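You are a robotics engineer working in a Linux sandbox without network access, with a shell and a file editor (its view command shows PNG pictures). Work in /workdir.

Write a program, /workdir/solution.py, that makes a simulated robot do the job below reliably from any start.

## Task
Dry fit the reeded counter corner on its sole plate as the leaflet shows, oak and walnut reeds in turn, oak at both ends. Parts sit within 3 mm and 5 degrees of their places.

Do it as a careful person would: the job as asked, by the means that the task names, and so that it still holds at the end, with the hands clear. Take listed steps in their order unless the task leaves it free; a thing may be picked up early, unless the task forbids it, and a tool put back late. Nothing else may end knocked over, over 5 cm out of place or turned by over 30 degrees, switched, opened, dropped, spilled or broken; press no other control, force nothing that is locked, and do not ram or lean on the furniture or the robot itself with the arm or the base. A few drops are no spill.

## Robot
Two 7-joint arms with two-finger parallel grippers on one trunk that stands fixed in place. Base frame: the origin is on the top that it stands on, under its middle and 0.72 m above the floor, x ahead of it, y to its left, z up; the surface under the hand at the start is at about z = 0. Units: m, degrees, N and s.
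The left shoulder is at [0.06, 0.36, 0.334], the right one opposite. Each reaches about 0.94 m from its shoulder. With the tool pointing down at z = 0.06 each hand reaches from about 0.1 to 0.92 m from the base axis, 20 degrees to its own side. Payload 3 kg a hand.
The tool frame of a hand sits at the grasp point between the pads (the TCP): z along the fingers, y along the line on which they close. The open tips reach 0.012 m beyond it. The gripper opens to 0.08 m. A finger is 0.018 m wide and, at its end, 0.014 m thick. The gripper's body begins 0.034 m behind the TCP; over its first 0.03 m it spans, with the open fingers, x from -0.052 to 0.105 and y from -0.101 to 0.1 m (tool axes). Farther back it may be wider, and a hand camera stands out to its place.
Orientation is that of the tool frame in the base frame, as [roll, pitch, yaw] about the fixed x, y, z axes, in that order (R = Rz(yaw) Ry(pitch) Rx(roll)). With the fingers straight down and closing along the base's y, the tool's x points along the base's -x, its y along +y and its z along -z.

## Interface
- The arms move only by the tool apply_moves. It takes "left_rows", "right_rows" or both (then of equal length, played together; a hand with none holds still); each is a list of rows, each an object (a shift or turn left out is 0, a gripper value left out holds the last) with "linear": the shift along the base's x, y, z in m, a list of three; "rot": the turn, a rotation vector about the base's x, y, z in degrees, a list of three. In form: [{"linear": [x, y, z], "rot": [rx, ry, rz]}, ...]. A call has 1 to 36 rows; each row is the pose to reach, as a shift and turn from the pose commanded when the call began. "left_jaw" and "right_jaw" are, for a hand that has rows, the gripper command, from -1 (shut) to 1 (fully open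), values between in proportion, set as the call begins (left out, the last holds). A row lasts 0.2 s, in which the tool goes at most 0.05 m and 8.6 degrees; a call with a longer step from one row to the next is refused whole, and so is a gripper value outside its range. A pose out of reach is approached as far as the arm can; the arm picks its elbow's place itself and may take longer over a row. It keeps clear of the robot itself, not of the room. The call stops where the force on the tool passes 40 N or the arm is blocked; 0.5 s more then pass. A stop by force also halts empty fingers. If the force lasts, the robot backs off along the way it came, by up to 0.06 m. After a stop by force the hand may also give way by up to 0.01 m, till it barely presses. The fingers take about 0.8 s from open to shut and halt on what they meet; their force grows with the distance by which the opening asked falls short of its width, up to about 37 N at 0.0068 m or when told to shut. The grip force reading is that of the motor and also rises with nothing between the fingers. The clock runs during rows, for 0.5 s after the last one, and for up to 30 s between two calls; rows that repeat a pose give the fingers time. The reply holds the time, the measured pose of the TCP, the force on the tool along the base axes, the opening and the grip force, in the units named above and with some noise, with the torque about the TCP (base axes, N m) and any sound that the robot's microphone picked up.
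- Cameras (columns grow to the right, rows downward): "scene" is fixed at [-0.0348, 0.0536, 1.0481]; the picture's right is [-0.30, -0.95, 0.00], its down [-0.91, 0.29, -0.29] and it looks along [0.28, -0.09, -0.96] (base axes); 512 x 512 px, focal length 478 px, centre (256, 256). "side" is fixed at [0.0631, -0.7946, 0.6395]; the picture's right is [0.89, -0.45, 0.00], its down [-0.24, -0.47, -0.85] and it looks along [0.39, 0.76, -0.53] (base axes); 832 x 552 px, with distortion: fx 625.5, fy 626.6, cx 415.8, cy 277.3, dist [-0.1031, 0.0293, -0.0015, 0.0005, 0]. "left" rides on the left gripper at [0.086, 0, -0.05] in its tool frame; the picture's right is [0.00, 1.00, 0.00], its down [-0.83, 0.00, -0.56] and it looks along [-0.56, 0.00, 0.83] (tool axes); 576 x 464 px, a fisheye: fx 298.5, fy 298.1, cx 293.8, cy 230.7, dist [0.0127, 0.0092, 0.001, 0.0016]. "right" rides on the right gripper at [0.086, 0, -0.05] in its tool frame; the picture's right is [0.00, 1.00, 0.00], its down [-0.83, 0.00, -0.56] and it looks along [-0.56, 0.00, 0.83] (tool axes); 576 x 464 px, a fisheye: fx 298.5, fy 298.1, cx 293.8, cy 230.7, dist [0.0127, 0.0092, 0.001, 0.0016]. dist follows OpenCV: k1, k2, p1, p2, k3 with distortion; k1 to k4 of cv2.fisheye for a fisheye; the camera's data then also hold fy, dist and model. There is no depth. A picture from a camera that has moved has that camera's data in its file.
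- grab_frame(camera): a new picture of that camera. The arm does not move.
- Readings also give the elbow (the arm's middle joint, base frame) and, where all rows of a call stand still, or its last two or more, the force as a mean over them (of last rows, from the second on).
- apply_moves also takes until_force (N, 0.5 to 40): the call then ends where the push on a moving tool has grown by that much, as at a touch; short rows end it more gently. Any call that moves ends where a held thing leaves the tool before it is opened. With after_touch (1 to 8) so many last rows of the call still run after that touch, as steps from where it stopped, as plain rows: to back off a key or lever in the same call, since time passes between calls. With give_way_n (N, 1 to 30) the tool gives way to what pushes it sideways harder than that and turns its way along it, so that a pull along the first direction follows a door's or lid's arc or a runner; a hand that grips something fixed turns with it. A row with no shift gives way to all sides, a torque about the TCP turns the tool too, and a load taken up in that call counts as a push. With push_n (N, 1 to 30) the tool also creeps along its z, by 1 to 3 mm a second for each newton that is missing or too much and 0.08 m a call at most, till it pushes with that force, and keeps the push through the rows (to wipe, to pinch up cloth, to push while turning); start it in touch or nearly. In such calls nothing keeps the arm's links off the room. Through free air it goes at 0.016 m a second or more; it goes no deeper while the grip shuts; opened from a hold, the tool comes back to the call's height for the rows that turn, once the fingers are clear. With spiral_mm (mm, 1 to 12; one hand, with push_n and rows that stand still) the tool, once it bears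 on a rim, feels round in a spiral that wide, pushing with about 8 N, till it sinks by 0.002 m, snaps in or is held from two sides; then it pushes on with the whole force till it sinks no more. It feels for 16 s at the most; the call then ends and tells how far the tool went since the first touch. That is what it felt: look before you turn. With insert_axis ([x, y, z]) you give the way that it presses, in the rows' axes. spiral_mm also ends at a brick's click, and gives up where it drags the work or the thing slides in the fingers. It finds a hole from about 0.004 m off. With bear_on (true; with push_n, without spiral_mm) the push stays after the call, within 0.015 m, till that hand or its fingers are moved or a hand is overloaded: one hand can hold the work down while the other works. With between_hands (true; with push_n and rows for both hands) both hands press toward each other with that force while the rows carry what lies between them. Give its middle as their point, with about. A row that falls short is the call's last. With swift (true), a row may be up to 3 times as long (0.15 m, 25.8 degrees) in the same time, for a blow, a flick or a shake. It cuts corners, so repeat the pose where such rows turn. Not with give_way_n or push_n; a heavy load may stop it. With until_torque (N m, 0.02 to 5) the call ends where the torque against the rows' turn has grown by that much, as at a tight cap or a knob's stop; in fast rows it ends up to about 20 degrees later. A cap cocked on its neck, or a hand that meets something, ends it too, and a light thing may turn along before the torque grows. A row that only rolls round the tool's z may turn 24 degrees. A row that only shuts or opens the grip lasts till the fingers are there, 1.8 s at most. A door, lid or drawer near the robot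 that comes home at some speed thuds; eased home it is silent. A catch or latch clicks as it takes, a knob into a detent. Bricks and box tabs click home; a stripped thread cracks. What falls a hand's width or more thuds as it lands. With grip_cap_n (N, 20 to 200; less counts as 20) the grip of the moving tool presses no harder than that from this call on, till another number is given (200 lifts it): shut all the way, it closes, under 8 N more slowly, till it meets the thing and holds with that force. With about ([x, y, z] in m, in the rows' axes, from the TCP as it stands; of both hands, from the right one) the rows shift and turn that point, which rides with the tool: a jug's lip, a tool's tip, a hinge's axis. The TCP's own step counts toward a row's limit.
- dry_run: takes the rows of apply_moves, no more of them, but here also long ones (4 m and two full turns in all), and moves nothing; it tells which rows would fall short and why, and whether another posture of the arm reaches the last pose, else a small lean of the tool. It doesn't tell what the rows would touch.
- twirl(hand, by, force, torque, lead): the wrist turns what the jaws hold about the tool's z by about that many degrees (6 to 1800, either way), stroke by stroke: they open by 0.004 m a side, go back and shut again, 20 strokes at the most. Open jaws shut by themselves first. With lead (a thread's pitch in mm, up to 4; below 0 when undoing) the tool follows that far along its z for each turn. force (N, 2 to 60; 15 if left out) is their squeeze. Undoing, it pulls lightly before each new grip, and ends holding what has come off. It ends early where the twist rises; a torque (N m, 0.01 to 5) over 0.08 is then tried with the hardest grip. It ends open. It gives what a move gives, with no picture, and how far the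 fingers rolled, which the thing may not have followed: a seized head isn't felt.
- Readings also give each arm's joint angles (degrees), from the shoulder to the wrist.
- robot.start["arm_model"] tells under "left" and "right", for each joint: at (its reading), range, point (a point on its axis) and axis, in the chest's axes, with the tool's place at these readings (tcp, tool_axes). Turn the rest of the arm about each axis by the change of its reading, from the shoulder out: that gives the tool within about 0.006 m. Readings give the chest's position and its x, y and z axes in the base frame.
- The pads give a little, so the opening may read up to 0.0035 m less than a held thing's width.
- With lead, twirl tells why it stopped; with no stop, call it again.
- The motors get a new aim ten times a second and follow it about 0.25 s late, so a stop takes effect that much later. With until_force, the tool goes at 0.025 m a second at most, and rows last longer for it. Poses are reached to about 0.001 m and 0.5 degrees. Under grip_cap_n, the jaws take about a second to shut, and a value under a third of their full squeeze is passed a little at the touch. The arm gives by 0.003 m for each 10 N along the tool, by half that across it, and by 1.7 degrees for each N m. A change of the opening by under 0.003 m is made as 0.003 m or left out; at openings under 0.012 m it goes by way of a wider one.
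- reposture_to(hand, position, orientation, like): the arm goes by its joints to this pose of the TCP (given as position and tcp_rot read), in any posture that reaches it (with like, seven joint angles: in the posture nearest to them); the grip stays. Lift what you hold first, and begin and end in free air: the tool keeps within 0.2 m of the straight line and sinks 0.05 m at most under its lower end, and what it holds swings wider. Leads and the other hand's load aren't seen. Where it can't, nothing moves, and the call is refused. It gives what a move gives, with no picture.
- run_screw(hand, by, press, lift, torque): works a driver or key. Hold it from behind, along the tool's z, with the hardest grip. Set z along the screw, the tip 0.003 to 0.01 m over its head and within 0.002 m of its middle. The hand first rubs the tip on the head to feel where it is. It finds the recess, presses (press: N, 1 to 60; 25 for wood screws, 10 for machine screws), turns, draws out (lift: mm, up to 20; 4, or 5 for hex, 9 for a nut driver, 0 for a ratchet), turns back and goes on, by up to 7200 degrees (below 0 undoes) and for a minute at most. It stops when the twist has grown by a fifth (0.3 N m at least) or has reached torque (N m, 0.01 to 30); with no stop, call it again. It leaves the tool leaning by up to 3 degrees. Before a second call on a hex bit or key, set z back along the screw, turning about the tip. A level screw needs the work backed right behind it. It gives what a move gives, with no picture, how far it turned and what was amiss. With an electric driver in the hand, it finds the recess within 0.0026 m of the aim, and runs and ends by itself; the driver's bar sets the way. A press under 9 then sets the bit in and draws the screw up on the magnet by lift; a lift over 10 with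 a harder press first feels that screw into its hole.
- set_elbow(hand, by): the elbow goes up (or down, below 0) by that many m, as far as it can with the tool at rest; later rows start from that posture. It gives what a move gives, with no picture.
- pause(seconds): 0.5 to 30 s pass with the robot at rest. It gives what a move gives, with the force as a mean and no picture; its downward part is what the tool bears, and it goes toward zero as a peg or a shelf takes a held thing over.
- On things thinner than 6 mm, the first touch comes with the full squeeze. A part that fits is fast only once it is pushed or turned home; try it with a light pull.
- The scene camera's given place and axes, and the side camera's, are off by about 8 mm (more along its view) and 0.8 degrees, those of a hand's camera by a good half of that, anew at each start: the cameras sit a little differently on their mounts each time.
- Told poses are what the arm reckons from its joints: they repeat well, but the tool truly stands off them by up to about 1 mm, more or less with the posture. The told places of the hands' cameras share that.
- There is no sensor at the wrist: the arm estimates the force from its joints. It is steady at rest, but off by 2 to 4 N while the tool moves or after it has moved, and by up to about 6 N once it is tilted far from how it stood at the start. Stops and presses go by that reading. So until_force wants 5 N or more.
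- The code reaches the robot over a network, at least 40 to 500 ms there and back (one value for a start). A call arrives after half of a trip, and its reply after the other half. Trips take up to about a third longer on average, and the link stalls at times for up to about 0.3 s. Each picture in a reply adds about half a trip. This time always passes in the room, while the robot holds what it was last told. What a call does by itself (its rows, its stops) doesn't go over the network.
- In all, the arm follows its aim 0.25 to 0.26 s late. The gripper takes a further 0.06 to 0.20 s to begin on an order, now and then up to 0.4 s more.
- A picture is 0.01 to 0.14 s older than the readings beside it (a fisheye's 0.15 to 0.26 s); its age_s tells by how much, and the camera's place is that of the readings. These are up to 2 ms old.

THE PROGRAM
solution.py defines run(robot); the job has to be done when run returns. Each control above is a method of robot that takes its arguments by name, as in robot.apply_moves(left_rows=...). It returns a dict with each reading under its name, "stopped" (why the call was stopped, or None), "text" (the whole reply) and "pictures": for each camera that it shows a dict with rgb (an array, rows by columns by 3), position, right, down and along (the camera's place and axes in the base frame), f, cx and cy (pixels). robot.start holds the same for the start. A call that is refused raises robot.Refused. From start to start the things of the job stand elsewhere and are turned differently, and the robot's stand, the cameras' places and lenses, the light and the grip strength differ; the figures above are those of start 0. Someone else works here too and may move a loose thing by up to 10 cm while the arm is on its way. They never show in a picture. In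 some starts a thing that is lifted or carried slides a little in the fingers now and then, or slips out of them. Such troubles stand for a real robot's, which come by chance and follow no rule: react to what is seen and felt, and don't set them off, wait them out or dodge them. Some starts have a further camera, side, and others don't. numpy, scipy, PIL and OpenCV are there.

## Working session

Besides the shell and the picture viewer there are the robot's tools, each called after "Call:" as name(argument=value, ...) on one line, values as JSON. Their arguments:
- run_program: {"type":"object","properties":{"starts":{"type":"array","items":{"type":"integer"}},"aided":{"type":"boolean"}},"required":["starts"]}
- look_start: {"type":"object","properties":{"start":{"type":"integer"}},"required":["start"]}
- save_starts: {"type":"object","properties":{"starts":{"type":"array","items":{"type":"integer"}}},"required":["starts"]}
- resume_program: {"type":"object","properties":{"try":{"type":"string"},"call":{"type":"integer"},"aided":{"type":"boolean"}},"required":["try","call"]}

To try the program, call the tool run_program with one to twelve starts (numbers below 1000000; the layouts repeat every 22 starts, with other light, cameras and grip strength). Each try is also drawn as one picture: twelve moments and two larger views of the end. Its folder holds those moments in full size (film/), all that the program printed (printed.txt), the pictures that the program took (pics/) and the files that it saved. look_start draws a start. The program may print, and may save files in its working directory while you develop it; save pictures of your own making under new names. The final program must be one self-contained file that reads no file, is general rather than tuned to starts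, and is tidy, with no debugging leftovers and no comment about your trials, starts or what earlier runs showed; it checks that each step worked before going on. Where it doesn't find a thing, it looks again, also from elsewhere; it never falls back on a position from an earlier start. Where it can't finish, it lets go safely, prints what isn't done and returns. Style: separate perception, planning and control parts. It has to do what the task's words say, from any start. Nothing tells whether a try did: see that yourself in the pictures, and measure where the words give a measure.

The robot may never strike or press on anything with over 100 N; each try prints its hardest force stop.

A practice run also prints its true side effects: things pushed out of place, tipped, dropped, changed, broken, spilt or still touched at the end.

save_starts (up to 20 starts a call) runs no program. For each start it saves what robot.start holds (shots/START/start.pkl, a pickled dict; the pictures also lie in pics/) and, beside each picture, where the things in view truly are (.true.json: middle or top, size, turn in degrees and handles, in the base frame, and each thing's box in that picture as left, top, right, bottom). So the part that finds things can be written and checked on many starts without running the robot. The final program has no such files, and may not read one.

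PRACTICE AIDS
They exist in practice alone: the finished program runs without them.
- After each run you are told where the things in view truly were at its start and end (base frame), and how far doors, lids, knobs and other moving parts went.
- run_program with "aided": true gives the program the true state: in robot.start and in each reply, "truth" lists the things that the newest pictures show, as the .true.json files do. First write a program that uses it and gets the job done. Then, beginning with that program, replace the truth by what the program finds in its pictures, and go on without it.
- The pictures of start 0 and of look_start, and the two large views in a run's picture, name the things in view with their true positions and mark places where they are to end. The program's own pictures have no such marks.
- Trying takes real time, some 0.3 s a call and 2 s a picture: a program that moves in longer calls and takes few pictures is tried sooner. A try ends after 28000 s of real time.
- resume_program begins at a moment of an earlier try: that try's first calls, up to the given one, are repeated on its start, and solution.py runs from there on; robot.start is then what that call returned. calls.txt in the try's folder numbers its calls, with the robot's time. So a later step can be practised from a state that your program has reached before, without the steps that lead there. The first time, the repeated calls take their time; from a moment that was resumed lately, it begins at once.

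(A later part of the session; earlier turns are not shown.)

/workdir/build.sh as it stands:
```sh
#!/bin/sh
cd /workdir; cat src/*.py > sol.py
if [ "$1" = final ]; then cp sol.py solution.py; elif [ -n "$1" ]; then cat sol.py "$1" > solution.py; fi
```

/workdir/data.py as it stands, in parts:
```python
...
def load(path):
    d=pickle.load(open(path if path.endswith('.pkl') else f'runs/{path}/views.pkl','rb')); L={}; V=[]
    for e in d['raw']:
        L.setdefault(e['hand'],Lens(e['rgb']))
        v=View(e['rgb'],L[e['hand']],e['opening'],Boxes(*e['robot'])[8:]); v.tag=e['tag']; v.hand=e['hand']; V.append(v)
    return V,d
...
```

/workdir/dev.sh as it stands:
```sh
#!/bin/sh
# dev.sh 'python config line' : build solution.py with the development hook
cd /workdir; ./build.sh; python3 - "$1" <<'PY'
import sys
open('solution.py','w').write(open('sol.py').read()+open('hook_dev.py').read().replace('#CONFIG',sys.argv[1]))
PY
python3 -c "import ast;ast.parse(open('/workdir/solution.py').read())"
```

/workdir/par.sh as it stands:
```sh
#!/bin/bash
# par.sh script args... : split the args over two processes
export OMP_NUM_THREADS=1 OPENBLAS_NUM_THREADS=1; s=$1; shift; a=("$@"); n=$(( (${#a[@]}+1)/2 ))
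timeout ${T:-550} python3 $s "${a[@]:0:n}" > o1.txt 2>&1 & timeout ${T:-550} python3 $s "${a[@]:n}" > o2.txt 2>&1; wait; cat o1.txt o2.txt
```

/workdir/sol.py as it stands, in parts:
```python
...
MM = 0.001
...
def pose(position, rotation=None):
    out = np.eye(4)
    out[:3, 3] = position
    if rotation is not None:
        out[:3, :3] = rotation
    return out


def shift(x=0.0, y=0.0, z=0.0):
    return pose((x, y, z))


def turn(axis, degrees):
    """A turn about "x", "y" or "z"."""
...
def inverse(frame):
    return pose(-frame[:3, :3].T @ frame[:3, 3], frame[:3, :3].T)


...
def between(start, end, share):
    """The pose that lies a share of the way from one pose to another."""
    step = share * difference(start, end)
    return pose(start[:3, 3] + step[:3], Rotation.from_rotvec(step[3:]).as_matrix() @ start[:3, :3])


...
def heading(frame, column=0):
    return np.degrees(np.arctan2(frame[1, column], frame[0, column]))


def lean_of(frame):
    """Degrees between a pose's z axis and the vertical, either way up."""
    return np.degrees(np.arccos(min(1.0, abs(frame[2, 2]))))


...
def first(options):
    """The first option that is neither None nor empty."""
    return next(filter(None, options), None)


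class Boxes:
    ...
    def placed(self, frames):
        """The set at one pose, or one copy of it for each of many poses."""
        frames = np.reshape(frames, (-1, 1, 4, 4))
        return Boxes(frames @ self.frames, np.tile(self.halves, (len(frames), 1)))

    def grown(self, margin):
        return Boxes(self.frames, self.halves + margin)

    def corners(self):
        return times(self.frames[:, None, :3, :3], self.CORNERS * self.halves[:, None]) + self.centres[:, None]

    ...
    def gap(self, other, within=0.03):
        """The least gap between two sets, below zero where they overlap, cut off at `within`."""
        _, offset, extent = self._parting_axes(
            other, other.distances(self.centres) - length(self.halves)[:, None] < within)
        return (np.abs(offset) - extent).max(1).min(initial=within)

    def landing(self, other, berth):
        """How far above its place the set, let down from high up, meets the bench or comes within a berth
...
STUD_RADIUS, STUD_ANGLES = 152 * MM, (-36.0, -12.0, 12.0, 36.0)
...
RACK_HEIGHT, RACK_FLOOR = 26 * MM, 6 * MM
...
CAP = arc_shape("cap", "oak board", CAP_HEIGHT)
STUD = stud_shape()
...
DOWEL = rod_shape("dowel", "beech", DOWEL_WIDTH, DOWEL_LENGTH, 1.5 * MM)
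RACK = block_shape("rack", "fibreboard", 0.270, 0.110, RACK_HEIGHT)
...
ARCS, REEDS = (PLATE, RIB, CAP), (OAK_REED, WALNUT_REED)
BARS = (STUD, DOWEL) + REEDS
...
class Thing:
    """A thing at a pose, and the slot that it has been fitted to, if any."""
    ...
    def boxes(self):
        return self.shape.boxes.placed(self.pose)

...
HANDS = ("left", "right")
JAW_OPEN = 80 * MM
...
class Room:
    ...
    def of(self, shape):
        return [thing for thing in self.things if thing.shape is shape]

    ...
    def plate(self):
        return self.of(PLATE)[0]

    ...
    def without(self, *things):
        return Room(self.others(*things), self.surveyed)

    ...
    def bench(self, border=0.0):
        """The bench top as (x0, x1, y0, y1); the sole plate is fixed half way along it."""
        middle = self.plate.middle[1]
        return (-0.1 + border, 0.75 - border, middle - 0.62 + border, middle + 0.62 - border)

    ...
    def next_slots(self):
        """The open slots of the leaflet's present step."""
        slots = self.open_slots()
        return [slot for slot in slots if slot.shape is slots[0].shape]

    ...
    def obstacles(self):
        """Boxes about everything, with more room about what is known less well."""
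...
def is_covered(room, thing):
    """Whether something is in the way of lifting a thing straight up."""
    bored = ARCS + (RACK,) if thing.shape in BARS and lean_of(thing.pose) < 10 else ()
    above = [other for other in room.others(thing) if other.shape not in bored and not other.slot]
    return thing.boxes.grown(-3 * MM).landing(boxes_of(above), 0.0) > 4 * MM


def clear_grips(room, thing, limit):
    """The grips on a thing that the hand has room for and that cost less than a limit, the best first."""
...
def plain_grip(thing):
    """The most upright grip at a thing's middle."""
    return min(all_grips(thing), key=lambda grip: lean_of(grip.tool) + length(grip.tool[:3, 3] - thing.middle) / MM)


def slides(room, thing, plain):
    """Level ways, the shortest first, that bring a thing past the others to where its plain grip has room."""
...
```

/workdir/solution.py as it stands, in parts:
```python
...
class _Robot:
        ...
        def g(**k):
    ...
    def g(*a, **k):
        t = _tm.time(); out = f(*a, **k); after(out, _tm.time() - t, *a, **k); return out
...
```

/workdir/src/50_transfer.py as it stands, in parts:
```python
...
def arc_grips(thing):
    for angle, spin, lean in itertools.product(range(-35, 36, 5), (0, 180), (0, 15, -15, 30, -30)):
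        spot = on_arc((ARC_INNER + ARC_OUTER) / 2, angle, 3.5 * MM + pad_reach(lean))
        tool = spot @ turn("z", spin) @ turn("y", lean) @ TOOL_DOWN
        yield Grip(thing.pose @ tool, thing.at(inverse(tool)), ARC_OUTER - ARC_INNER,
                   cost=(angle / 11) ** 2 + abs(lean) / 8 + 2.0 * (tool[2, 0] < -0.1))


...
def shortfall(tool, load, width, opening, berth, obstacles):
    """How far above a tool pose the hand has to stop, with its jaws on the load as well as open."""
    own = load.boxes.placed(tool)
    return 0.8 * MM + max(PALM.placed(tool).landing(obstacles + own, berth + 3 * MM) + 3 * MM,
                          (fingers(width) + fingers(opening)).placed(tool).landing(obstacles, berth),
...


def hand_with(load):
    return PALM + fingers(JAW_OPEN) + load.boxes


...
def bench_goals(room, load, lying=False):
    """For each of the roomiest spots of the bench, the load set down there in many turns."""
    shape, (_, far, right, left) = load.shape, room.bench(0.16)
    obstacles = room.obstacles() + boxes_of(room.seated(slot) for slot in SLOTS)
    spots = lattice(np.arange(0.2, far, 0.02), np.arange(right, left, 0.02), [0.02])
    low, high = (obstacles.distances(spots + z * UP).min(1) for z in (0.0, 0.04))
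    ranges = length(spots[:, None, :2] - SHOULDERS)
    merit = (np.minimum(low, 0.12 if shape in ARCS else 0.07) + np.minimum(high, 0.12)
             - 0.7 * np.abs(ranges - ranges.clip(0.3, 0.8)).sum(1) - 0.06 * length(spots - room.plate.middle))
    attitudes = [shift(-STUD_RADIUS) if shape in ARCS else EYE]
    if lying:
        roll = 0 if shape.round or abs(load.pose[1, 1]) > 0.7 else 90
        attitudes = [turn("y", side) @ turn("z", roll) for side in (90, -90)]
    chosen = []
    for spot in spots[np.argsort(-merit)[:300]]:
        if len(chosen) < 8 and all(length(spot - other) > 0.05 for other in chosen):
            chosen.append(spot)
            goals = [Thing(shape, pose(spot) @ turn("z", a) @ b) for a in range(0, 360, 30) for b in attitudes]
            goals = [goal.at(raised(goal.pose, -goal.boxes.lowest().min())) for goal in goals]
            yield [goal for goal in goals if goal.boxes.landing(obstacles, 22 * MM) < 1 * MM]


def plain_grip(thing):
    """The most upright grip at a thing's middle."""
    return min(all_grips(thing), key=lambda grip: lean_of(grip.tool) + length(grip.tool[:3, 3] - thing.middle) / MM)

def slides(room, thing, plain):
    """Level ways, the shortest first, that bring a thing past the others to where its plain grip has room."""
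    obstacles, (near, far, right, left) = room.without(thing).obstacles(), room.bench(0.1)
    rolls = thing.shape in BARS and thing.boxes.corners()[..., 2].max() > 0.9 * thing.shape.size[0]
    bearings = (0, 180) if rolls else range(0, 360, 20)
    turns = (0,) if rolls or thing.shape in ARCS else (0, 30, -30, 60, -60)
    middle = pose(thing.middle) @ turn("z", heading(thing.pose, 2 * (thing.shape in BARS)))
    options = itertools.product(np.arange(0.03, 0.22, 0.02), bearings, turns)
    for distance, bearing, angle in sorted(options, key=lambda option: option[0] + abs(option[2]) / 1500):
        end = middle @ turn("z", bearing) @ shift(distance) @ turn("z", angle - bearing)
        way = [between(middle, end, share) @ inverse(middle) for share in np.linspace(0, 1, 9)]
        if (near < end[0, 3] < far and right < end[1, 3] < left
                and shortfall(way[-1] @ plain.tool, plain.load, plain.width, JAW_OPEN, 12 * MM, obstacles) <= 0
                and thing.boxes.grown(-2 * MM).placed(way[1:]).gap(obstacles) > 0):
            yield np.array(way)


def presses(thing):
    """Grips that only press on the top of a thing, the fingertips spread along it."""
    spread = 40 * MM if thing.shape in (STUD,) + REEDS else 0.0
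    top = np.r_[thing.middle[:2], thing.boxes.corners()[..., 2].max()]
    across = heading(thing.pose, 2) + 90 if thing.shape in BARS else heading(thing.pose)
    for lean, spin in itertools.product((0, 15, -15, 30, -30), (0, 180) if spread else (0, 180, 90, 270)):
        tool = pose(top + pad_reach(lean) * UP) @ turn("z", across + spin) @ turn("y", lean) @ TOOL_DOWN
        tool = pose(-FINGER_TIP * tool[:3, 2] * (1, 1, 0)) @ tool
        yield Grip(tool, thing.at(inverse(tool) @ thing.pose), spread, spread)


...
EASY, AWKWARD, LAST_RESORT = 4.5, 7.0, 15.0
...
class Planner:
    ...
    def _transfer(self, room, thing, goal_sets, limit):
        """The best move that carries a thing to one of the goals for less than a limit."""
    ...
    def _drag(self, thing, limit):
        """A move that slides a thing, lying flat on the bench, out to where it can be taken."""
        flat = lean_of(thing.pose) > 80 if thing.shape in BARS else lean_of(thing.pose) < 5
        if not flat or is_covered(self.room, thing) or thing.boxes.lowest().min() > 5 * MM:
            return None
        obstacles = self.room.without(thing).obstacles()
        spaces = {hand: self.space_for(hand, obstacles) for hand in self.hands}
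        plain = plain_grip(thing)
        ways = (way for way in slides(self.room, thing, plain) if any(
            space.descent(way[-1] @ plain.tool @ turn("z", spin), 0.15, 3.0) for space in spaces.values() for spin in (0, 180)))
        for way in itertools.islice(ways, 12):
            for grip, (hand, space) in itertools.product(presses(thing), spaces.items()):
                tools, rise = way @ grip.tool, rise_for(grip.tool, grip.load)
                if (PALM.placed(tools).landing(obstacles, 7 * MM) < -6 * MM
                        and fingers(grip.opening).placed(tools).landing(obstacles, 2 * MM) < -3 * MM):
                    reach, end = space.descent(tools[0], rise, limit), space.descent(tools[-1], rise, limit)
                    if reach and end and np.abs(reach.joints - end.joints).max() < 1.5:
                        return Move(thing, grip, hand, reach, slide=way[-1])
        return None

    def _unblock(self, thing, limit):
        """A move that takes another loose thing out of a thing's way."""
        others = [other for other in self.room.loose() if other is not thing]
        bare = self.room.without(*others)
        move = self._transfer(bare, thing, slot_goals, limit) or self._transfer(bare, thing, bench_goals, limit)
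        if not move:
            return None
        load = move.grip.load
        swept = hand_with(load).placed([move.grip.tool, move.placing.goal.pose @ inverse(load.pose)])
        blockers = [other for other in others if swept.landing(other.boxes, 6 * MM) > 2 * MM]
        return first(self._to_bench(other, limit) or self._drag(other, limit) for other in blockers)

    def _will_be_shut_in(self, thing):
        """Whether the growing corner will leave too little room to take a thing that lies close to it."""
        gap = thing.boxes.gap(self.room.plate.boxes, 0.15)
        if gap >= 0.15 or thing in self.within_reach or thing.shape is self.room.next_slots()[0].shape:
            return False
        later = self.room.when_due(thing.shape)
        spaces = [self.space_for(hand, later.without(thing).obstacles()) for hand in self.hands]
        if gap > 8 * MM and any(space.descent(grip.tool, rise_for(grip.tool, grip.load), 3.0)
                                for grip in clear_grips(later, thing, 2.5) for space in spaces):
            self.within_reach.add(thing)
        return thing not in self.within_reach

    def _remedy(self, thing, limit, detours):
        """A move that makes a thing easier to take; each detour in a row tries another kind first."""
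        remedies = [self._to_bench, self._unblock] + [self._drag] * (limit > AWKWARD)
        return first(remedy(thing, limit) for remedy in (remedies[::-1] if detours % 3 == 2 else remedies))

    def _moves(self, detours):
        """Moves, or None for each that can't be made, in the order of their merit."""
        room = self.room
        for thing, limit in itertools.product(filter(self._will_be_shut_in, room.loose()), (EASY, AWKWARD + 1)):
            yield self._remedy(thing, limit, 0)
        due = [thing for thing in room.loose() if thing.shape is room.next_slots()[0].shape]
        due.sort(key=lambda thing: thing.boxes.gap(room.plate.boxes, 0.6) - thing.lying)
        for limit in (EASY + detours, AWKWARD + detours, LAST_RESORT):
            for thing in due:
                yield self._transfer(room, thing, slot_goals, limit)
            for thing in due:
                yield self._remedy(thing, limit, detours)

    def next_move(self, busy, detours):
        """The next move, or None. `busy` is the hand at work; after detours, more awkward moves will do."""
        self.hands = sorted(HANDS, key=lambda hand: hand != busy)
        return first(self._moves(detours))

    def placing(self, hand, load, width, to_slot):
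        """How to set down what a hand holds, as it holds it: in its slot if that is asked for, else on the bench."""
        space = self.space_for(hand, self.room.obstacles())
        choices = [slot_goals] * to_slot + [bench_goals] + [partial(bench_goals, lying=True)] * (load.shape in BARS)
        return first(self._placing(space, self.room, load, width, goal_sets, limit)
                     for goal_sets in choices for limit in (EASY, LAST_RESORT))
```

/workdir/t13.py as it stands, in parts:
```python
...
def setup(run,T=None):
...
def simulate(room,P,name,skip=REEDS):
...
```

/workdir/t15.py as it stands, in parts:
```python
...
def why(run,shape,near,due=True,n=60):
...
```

View /workdir/v/a.png

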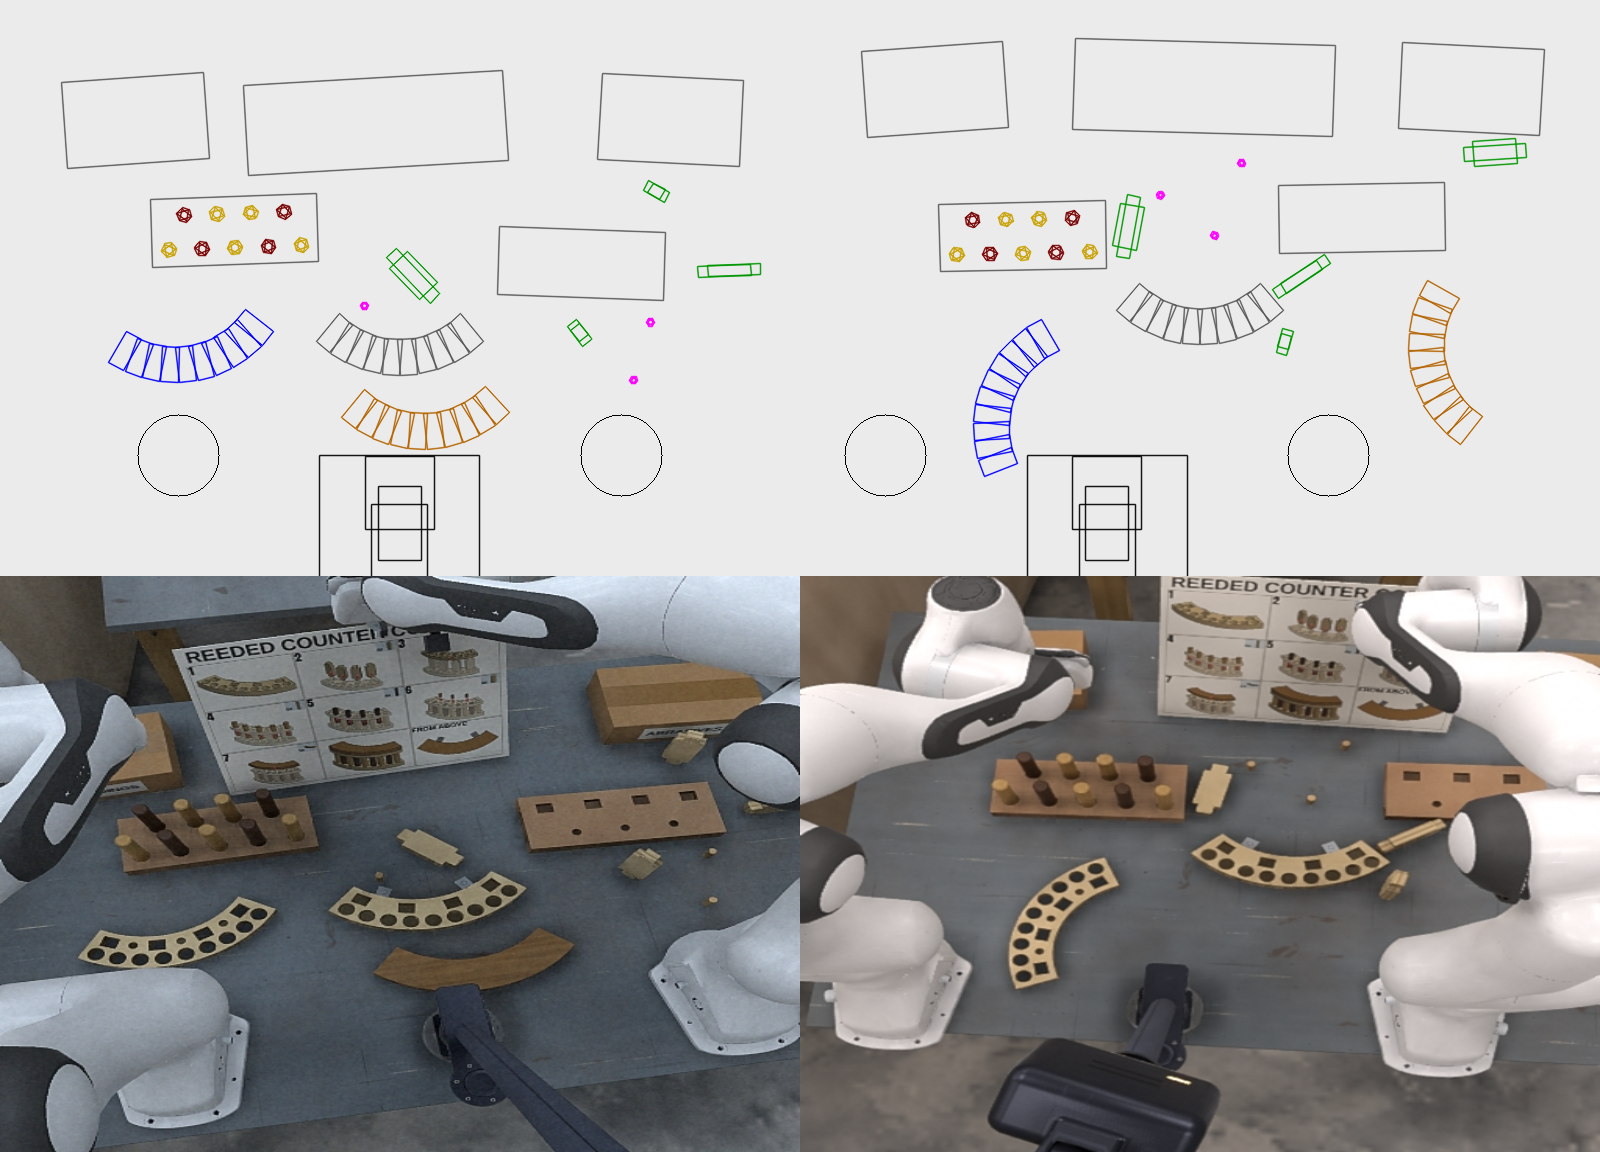

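```bash
cd /workdir && cat > t20.py <<'E'
from t15 import *
why('008_start12',CAP,(0,0),due=False)
why('008_start12',DOWEL,(.182,-.38),due=False)
why('007_start19',STUD,(.35,-.315),due=False)
why('007_start19',STUD,(.552,-.629),due=False)
E
python3 t20.py
```

```text
008_start12 cap [ 0.115 -0.042  0.011]
 clear 0 []
008_start12 dowel [ 0.182 -0.381  0.014]
 clear 731 [0.0, 1.0, 1.3, 1.9, 2.3, 2.9, 3.2, 3.6, 3.8, 4.2, 4.6, 4.8, 5.0, 5.4, 5.6, 6.0, 6.2, 6.4, 6.5, 6.6, 6.8, 6.9, 7.0, 7.2, 7.3, 7.5, 7.7, 7.8, 7.9, 8.3, 8.5, 8.9]
   left 70 cheapest (0.0, 0.0, 10.0, 3.0, -54.0, 7.0) clearest (0.0, 0.5, 73.0, 6.0, -17.0, 5.0)
   left 69 cheapest (1.0, 0.0, 10.0, 3.0, -54.0, 7.0) clearest (1.0, 0.5, 76.0, 6.0, -20.0, 5.0)
   left 138 cheapest (1.3, 0.0, 12.0, 3.0, -51.0, 7.0) clearest (1.3, 0.5, 70.0, 6.0, -15.0, 5.0)
   left 103 cheapest (1.9, 0.0, -18.0, 3.0, -80.0, 5.0) clearest (1.9, 0.4, 46.0, 6.0, 13.0, 5.0)
   left 138 cheapest (2.3, 0.0, 12.0, 3.0, -51.0, 7.0) clearest (2.3, 0.5, 73.0, 6.0, -17.0, 5.0)
   left 109 cheapest (2.9, 0.0, -18.0, 3.0, -75.0, 5.0) clearest (2.9, 0.4, 49.0, 6.0, 12.0, 5.0)
   left 207 cheapest (3.2, 0.0, -16.0, 3.0, -79.0, 5.0) clearest (3.2, 0.4, 44.0, 6.0, 16.0, 5.0)
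007_start19 stud [ 0.35  -0.315  0.02 ]
 clear 18 [2.7, 4.1, 4.5, 5.0, 5.7, 6.5, 6.6]
   left 10 cheapest (2.7, 0.0, 58.0, 6.0, 99.0, 5.0) clearest (2.7, 0.0, 58.0, 6.0, 99.0, 5.0)
   left 20 cheapest (4.1, 0.0, 65.0, 6.0, 95.0, 5.0) clearest (4.1, 0.0, 65.0, 6.0, 95.0, 5.0)
   left 10 cheapest (4.5, 0.0, 73.0, 6.0, 97.0, 5.0) clearest (4.5, 0.0, 73.0, 6.0, 97.0, 5.0)
   left 20 cheapest (5.0, 0.0, 82.0, 6.0, 107.0, 5.0) clearest (5.0, 0.0, 82.0, 6.0, 107.0, 5.0)
   left 10 cheapest (5.7, 0.0, 75.0, 6.0, 103.0, 5.0) clearest (5.7, 0.0, 75.0, 6.0, 103.0, 5.0)
   left 10 cheapest (6.5, 0.0, 51.0, 6.0, 97.0, 5.0) clearest (6.5, 0.0, 51.0, 6.0, 97.0, 5.0)
   left 10 cheapest (6.6, 0.0, 53.0, 6.0, 101.0, 5.0) clearest (6.6, 0.0, 53.0, 6.0, 101.0, 5.0)
   right 10 cheapest (5.0, 1.7, 82.0, 6.0, 477.0, 3.0) clearest (5.0, 1.7, 82.0, 6.0, 477.0, 3.0)
   right 5 cheapest (5.7, 2.0, 75.0, 6.0, 491.0, 3.0) clearest (5.7, 2.0, 75.0, 6.0, 491.0, 3.0)
007_start19 stud [ 0.552 -0.63   0.009]
 clear 0 []
```

```bash
cd /workdir && cat > t21.py <<'E'
from t13 import *
room,rig,P=setup('007_start19'); simulate(room,P,'19')
for t in room.of(STUD): print(t.middle,t.slot is not None,lean_of(t.pose), is_covered(room,t),len(list(clear_grips(room,t,15))))
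room,rig,P=setup('008_start12')
c=room.of(CAP)[0]; print(is_covered(room,c),[(round(g.cost,1),round(lean_of(g.tool))) for g in clear_grips(room,c,15)])
pl=plain_grip(c); print([ (w[-1]@c.pose-c.pose)[:2,3].round(2) for w in itertools.islice(slides(room,c,pl),10)])
E
python3 t21.py
```

```text
19: PARK stud:l 1.7/0.0/1.2 lean14 5s[ 0.4  -0.11  0.05] | DRAG stud:r 0.0/1.6/0.0 lean14 27s[ 0.44 -0.62  0.01] | stud:r 4.0/0.0/0.8 lean45 | STUCK stud57s
[ 0.431 -0.034  0.009] False 89.99999999998111 False 0
[ 0.311 -0.061  0.059] True 2.091309789151873e-06 False 53
[ 0.31  -0.24   0.059] True 2.091309789151873e-06 False 80
[ 0.285 -0.119  0.059] True 2.091309789151873e-06 False 61
False [(np.float64(10.7), 30), (np.float64(11.2), 30), (np.float64(11.3), 15), (np.float64(13.9), 30), (np.float64(14.0), 15)]
[array([ 0.03, -0.15]), array([ 0.03, -0.17]), array([ 0.04, -0.19])]
```

```bash
cd /workdir && python3 - <<'E'
import re
p='src/50_transfer.py'; s=open(p).read()
s=s.replace("cost=(angle / 11) ** 2 +","cost=(angle / 14) ** 2 +")
old=s[s.index("def slides("):s.index("def presses(")]
new='''def slides(room, thing, plain):
    """Level ways that bring a thing past the others to where its plain grip has room: ample room first,
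    then just enough, then enough once other loose things are out of the way."""
    obstacles, (near, far, right, left) = room.without(thing).obstacles(), room.bench(0.1)
    rolls = thing.shape in BARS and thing.boxes.corners()[..., 2].max() > 0.9 * thing.shape.size[0]
    bearings = (0, 180) if rolls else range(0, 360, 20)
    turns = (0,) if rolls or thing.shape in ARCS else (0, 30, -30, 60, -60)
    middle = pose(thing.middle) @ turn("z", heading(thing.pose, 2 * (thing.shape in BARS)))
    options = sorted(itertools.product(np.arange(0.03, 0.22, 0.02), bearings, turns),
                     key=lambda option: option[0] + abs(option[2]) / 1500)
    needs = ((12 * MM, JAW_OPEN, obstacles), (6 * MM, plain.width + 12 * MM, obstacles),
             (8 * MM, JAW_OPEN, room.without(*room.loose()).obstacles()))
    for (berth, opening, around), (distance, bearing, angle) in itertools.product(needs, options):
        end = middle @ turn("z", bearing) @ shift(distance) @ turn("z", angle - bearing)
        if (near < end[0, 3] < far and right < end[1, 3] < left
                and shortfall(end @ inverse(middle) @ plain.tool, plain.load, plain.width, opening, berth, around) <= 0):
            way = np.array([between(middle, end, share) @ inverse(middle) for share in np.linspace(0, 1, 9)])
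            if thing.boxes.grown(-2 * MM).placed(way[1:]).gap(obstacles) > 0:
                yield way


'''
s=s.replace(old,new)
s=s.replace("for way in itertools.islice(ways, 12):","for way in itertools.islice(ways, 30):")
s=s.replace("if gap >= 0.15 or thing in self.within_reach or thing.shape is self.room.next_slots()[0].shape:","if gap >= 0.15 or thing in self.within_reach:")
old=s[s.index("        room = self.room\n        for thing, limit in"):s.index("    def placing(self, hand")]
new='''        room = self.room
        loose = sorted(room.loose(), key=lambda thing: thing.boxes.gap(room.plate.boxes, 0.6) - thing.lying)
        due = [thing for thing in loose if thing.shape is room.next_slots()[0].shape]
        urgent = list(filter(self._will_be_shut_in, loose)) if detours < 8 else []
        for things in [[thing] for thing in urgent if thing not in due] + [[t for t in urgent if t in due], due]:
            for limit in (EASY + detours / 2, AWKWARD + detours / 2, LAST_RESORT):
                for thing in filter(due.__contains__, things):
                    yield self._transfer(room, thing, slot_goals, limit)
                for thing in things:
                    yield self._remedy(thing, limit, detours)

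    def next_move(self, busy, detours):
        """The next move, or None. `busy` is the hand at work; after detours, more awkward moves will do."""
        self.hands = sorted(HANDS, key=lambda hand: hand != busy)
        move = first(self._moves(detours))
        if move and move.placing:
            self.within_reach.add(move.placing.goal)
        return move

'''
s=s.replace(old,new)
s=s.replace("[self._drag] * (limit > AWKWARD)","[self._drag] * (limit >= LAST_RESORT)")
open(p,'w').write(s)
E
./build.sh && T=570 ./par.sh t13.py 007_start19 008_start11 008_start18 007_start0 008_start12 008_start20 008_start14
```

```text
007_start19: PARK stud:l 2.7/0.0/0.0 6s[0.2  0.01 0.02] | PARK dowe:l 0.0/0.1/0.0[ 0.5  -0.13  0.01] | stud:l 4.3/0.0/0.6 lean29 | PARK stud:l 1.7/0.0/0.0 lean14[ 0.52 -0.05  0.05] | DRAG stud:r 0.0/1.6/0.0 lean14 11s[ 0.44 -0.62  0.01] | stud:r 4.0/0.0/0.8 lean45 | top :r 0.5/0.0/1.3 | cap:r 3.9/1.5/0.0 lean29 6s | 44s
008_start11: PARK top :r 4.6/0.0/0.0 4s[0.3  0.31 0.01] | PARK dowe:r 0.0/0.1/0.0[ 0.58 -0.19  0.01] | stud:r 1.7/0.3/0.0 lean15 | oak :l 0.0/0.0/1.6 | dowe:l 1.9/0.0/0.5 lean15 8s | 25s
008_start18: PARK dowe:l 0.6/0.0/0.0 5s[0.4  0.08 0.01] | DRAG cap:l 0.0/0.0/0.0 21s[ 0.27 -0.31  0.01] | stud:l 3.8/0.0/0.0 | 35s
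007_start0: PARK dowe:l 0.0/0.0/0.0 4s[0.5  0.03 0.01] | 14s
008_start12: PARK top :r 2.0/0.0/0.0 16s[0.24 0.26 0.01] | PARK oak :r 0.0/0.0/0.0 14s[ 0.44 -0.08  0.05] | PARK oak :r 0.0/0.0/0.0 12s[0.44 0.06 0.05] | PARK waln:r 0.0/0.0/0.0 13s[ 0.5  -0.24  0.05] | PARK top :r 0.0/0.0/0.0 8s[0.24 0.26 0.01] | PARK top :r 0.0/0.0/0.0 8s[0.24 0.26 0.01] | PARK top :r 0.0/0.0/0.0 9s[0.24 0.26 0.01] | PARK top :r 0.0/0.0/0.0 11s[0.24 0.26 0.01] | STUCK stud92s
008_start20: PARK dowe:l 0.0/0.0/0.0 6s[0.42 0.25 0.01] | PARK dowe:l 1.9/0.0/0.4 lean14 8s[0.2  0.09 0.01] | stud:r 1.9/0.0/1.3 lean14 | PARK stud:r 0.0/0.0/0.0[ 0.2  -0.01  0.05] | top :l 0.1/1.4/0.4 | dowe:r 1.8/0.0/2.4 7s | cap:r 5.8/1.3/0.0 lean30 7s | 41s
008_start14: stud:l 0.0/0.0/0.0 5s | DRAG stud:r 0.0/0.0/0.0 8s[ 0.46 -0.22  0.01] | PARK stud:r 2.0/0.0/0.0 6s[ 0.2  -0.03  0.05] | top :r 0.5/0.0/1.3 | dowe:l 1.9/0.0/0.5 lean14 | dowe:l 1.9/0.0/0.5 lean15 | cap:r 3.9/0.6/0.0 lean29 4s | 33s
```

```bash
cd /workdir && python3 - <<'E'
p='src/50_transfer.py'; s=open(p).read()
s=s.replace('''    """For each of the roomiest spots of the bench, the load set down there in many turns."""''','''    """For each of the roomiest spots of the bench, the load set down there in many turns.
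    An arc may also be laid on an empty rack."""''')
s=s.replace('''            yield [goal for goal in goals if goal.boxes.landing(obstacles, 22 * MM) < 1 * MM]
''','''            yield [goal for goal in goals if goal.boxes.landing(obstacles, 22 * MM) < 1 * MM]
    for rack in room.of(RACK) if shape in ARCS else ():
        goals = [Thing(shape, rack.pose @ turn("z", a) @ shift(-STUD_RADIUS, 0, RACK_HEIGHT)) for a in (90, -90)]
        yield [goal for goal in goals if goal.boxes.landing(obstacles, 15 * MM) < 1 * MM]
''')
s=s.replace('''        load = move.grip.load
        swept = hand_with(load).placed([move.grip.tool, move.placing.goal.pose @ inverse(load.pose)])
''','''        load, goal = move.grip.load, move.placing.goal
        swept = hand_with(load).placed([move.grip.tool] + [goal.pose @ inverse(load.pose)] * bool(goal.slot))
''')
open(p,'w').write(s)
E
./build.sh && T=570 ./par.sh t13.py  008_start12 008_start5 008_start8 007_start1 008_start7
```

```text
008_start12: PARK cap:l 8.3/0.0/0.0 lean30 9s[ 0.37 -0.3   0.04] | PARK dowe:l 0.0/0.0/0.0[ 0.44 -0.08  0.01] | stud:l 1.3/0.0/0.0 lean30 | stud:r 1.3/0.0/0.9 lean29 | top :r 2.0/0.0/0.6 | oak :l 0.0/0.9/0.5 | dowe:l 1.0/1.6/0.0 33s | PARK cap:l 0.1/0.0/0.0 154s[0.42 0.27 0.04] | dowe:l 10.5/0.0/0.0 lean30 59s | cap:l 0.7/0.6/0.0 | 267s
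008_start5: DRAG cap:l 0.0/0.0/0.0 lean14 15s[ 0.27 -0.37  0.01] | PARK stud:l 5.0/0.0/0.0 lean15[0.34 0.39 0.05] | stud:r 1.9/0.0/0.0 lean14 | dowe:r 0.0/0.6/1.0 | 26s
008_start8: stud:l 1.7/0.1/0.0 lean14 | dowe:l 2.3/0.0/0.6 lean14 | dowe:l 3.8/0.2/0.5 lean14 5s | 16s
007_start1: stud:r 1.5/0.0/0.0 | PARK stud:l 4.3/0.0/0.1 lean29 5s[0.4  0.18 0.05] | stud:r 1.5/0.0/1.8 | PARK top :l 2.0/1.2/0.0 lean14 5s[ 0.39 -0.08  0.04] | oak :l 0.0/0.8/1.6 5s | oak :l 1.9/0.0/1.7 lean15 | PARK oak :l 0.0/0.0/0.0 9s[0.4  0.18 0.05] | PARK oak :l 0.0/0.0/0.0[0.4  0.18 0.05] | waln:r 1.9/0.0/0.5 lean14 7s | waln:r 1.9/0.0/0.5 lean14 | waln:l 1.9/0.0/0.9 lean15 | PARK waln:l 0.0/0.0/0.0 5s[0.4  0.18 0.05] | dowe:r 1.6/0.0/0.0 | dowe:r 0.6/0.0/0.3 4s | dowe:r 8.1/0.0/0.3 59s | cap:r 1.9/0.5/0.0 | 117s
008_start7: stud:r 1.5/0.0/0.0 | PARK stud:l 1.5/0.0/0.0[0.4  0.2  0.05] | stud:r 1.5/0.0/1.8 | top :l 3.9/1.0/0.8 lean29 9s | oak :l 0.0/0.6/1.5 5s | oak :l 1.9/0.0/1.7 lean15 | PARK oak :l 0.0/0.0/0.0 9s[0.4  0.2  0.05] | PARK oak :l 0.0/0.0/0.0[0.4  0.2  0.05] | waln:r 1.9/0.0/0.5 lean14 7s | waln:r 1.9/0.0/0.5 lean14 | waln:l 1.9/0.0/0.9 lean15 | PARK waln:l 0.0/0.0/0.0 4s[0.4  0.2  0.05] | dowe:r 2.5/0.8/0.5 lean14 | PARK cap:l 0.0/0.0/0.0 5s[ 0.2  -0.06  0.01] | 64s
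```

```bash
cd /workdir && ./dev.sh '_STOP = lambda job: job.setbacks > 4 or _N[0] > 1400' && (nohup sh -c 'for i in $(seq 1 90); do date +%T; free -m | sed -n 2p; ps -eo rss,pcpu,cmd --sort=-rss | head -4 | cut -c1-90; sleep 120; done' > mon.txt 2>&1 &)
```

```text
(no output)
```

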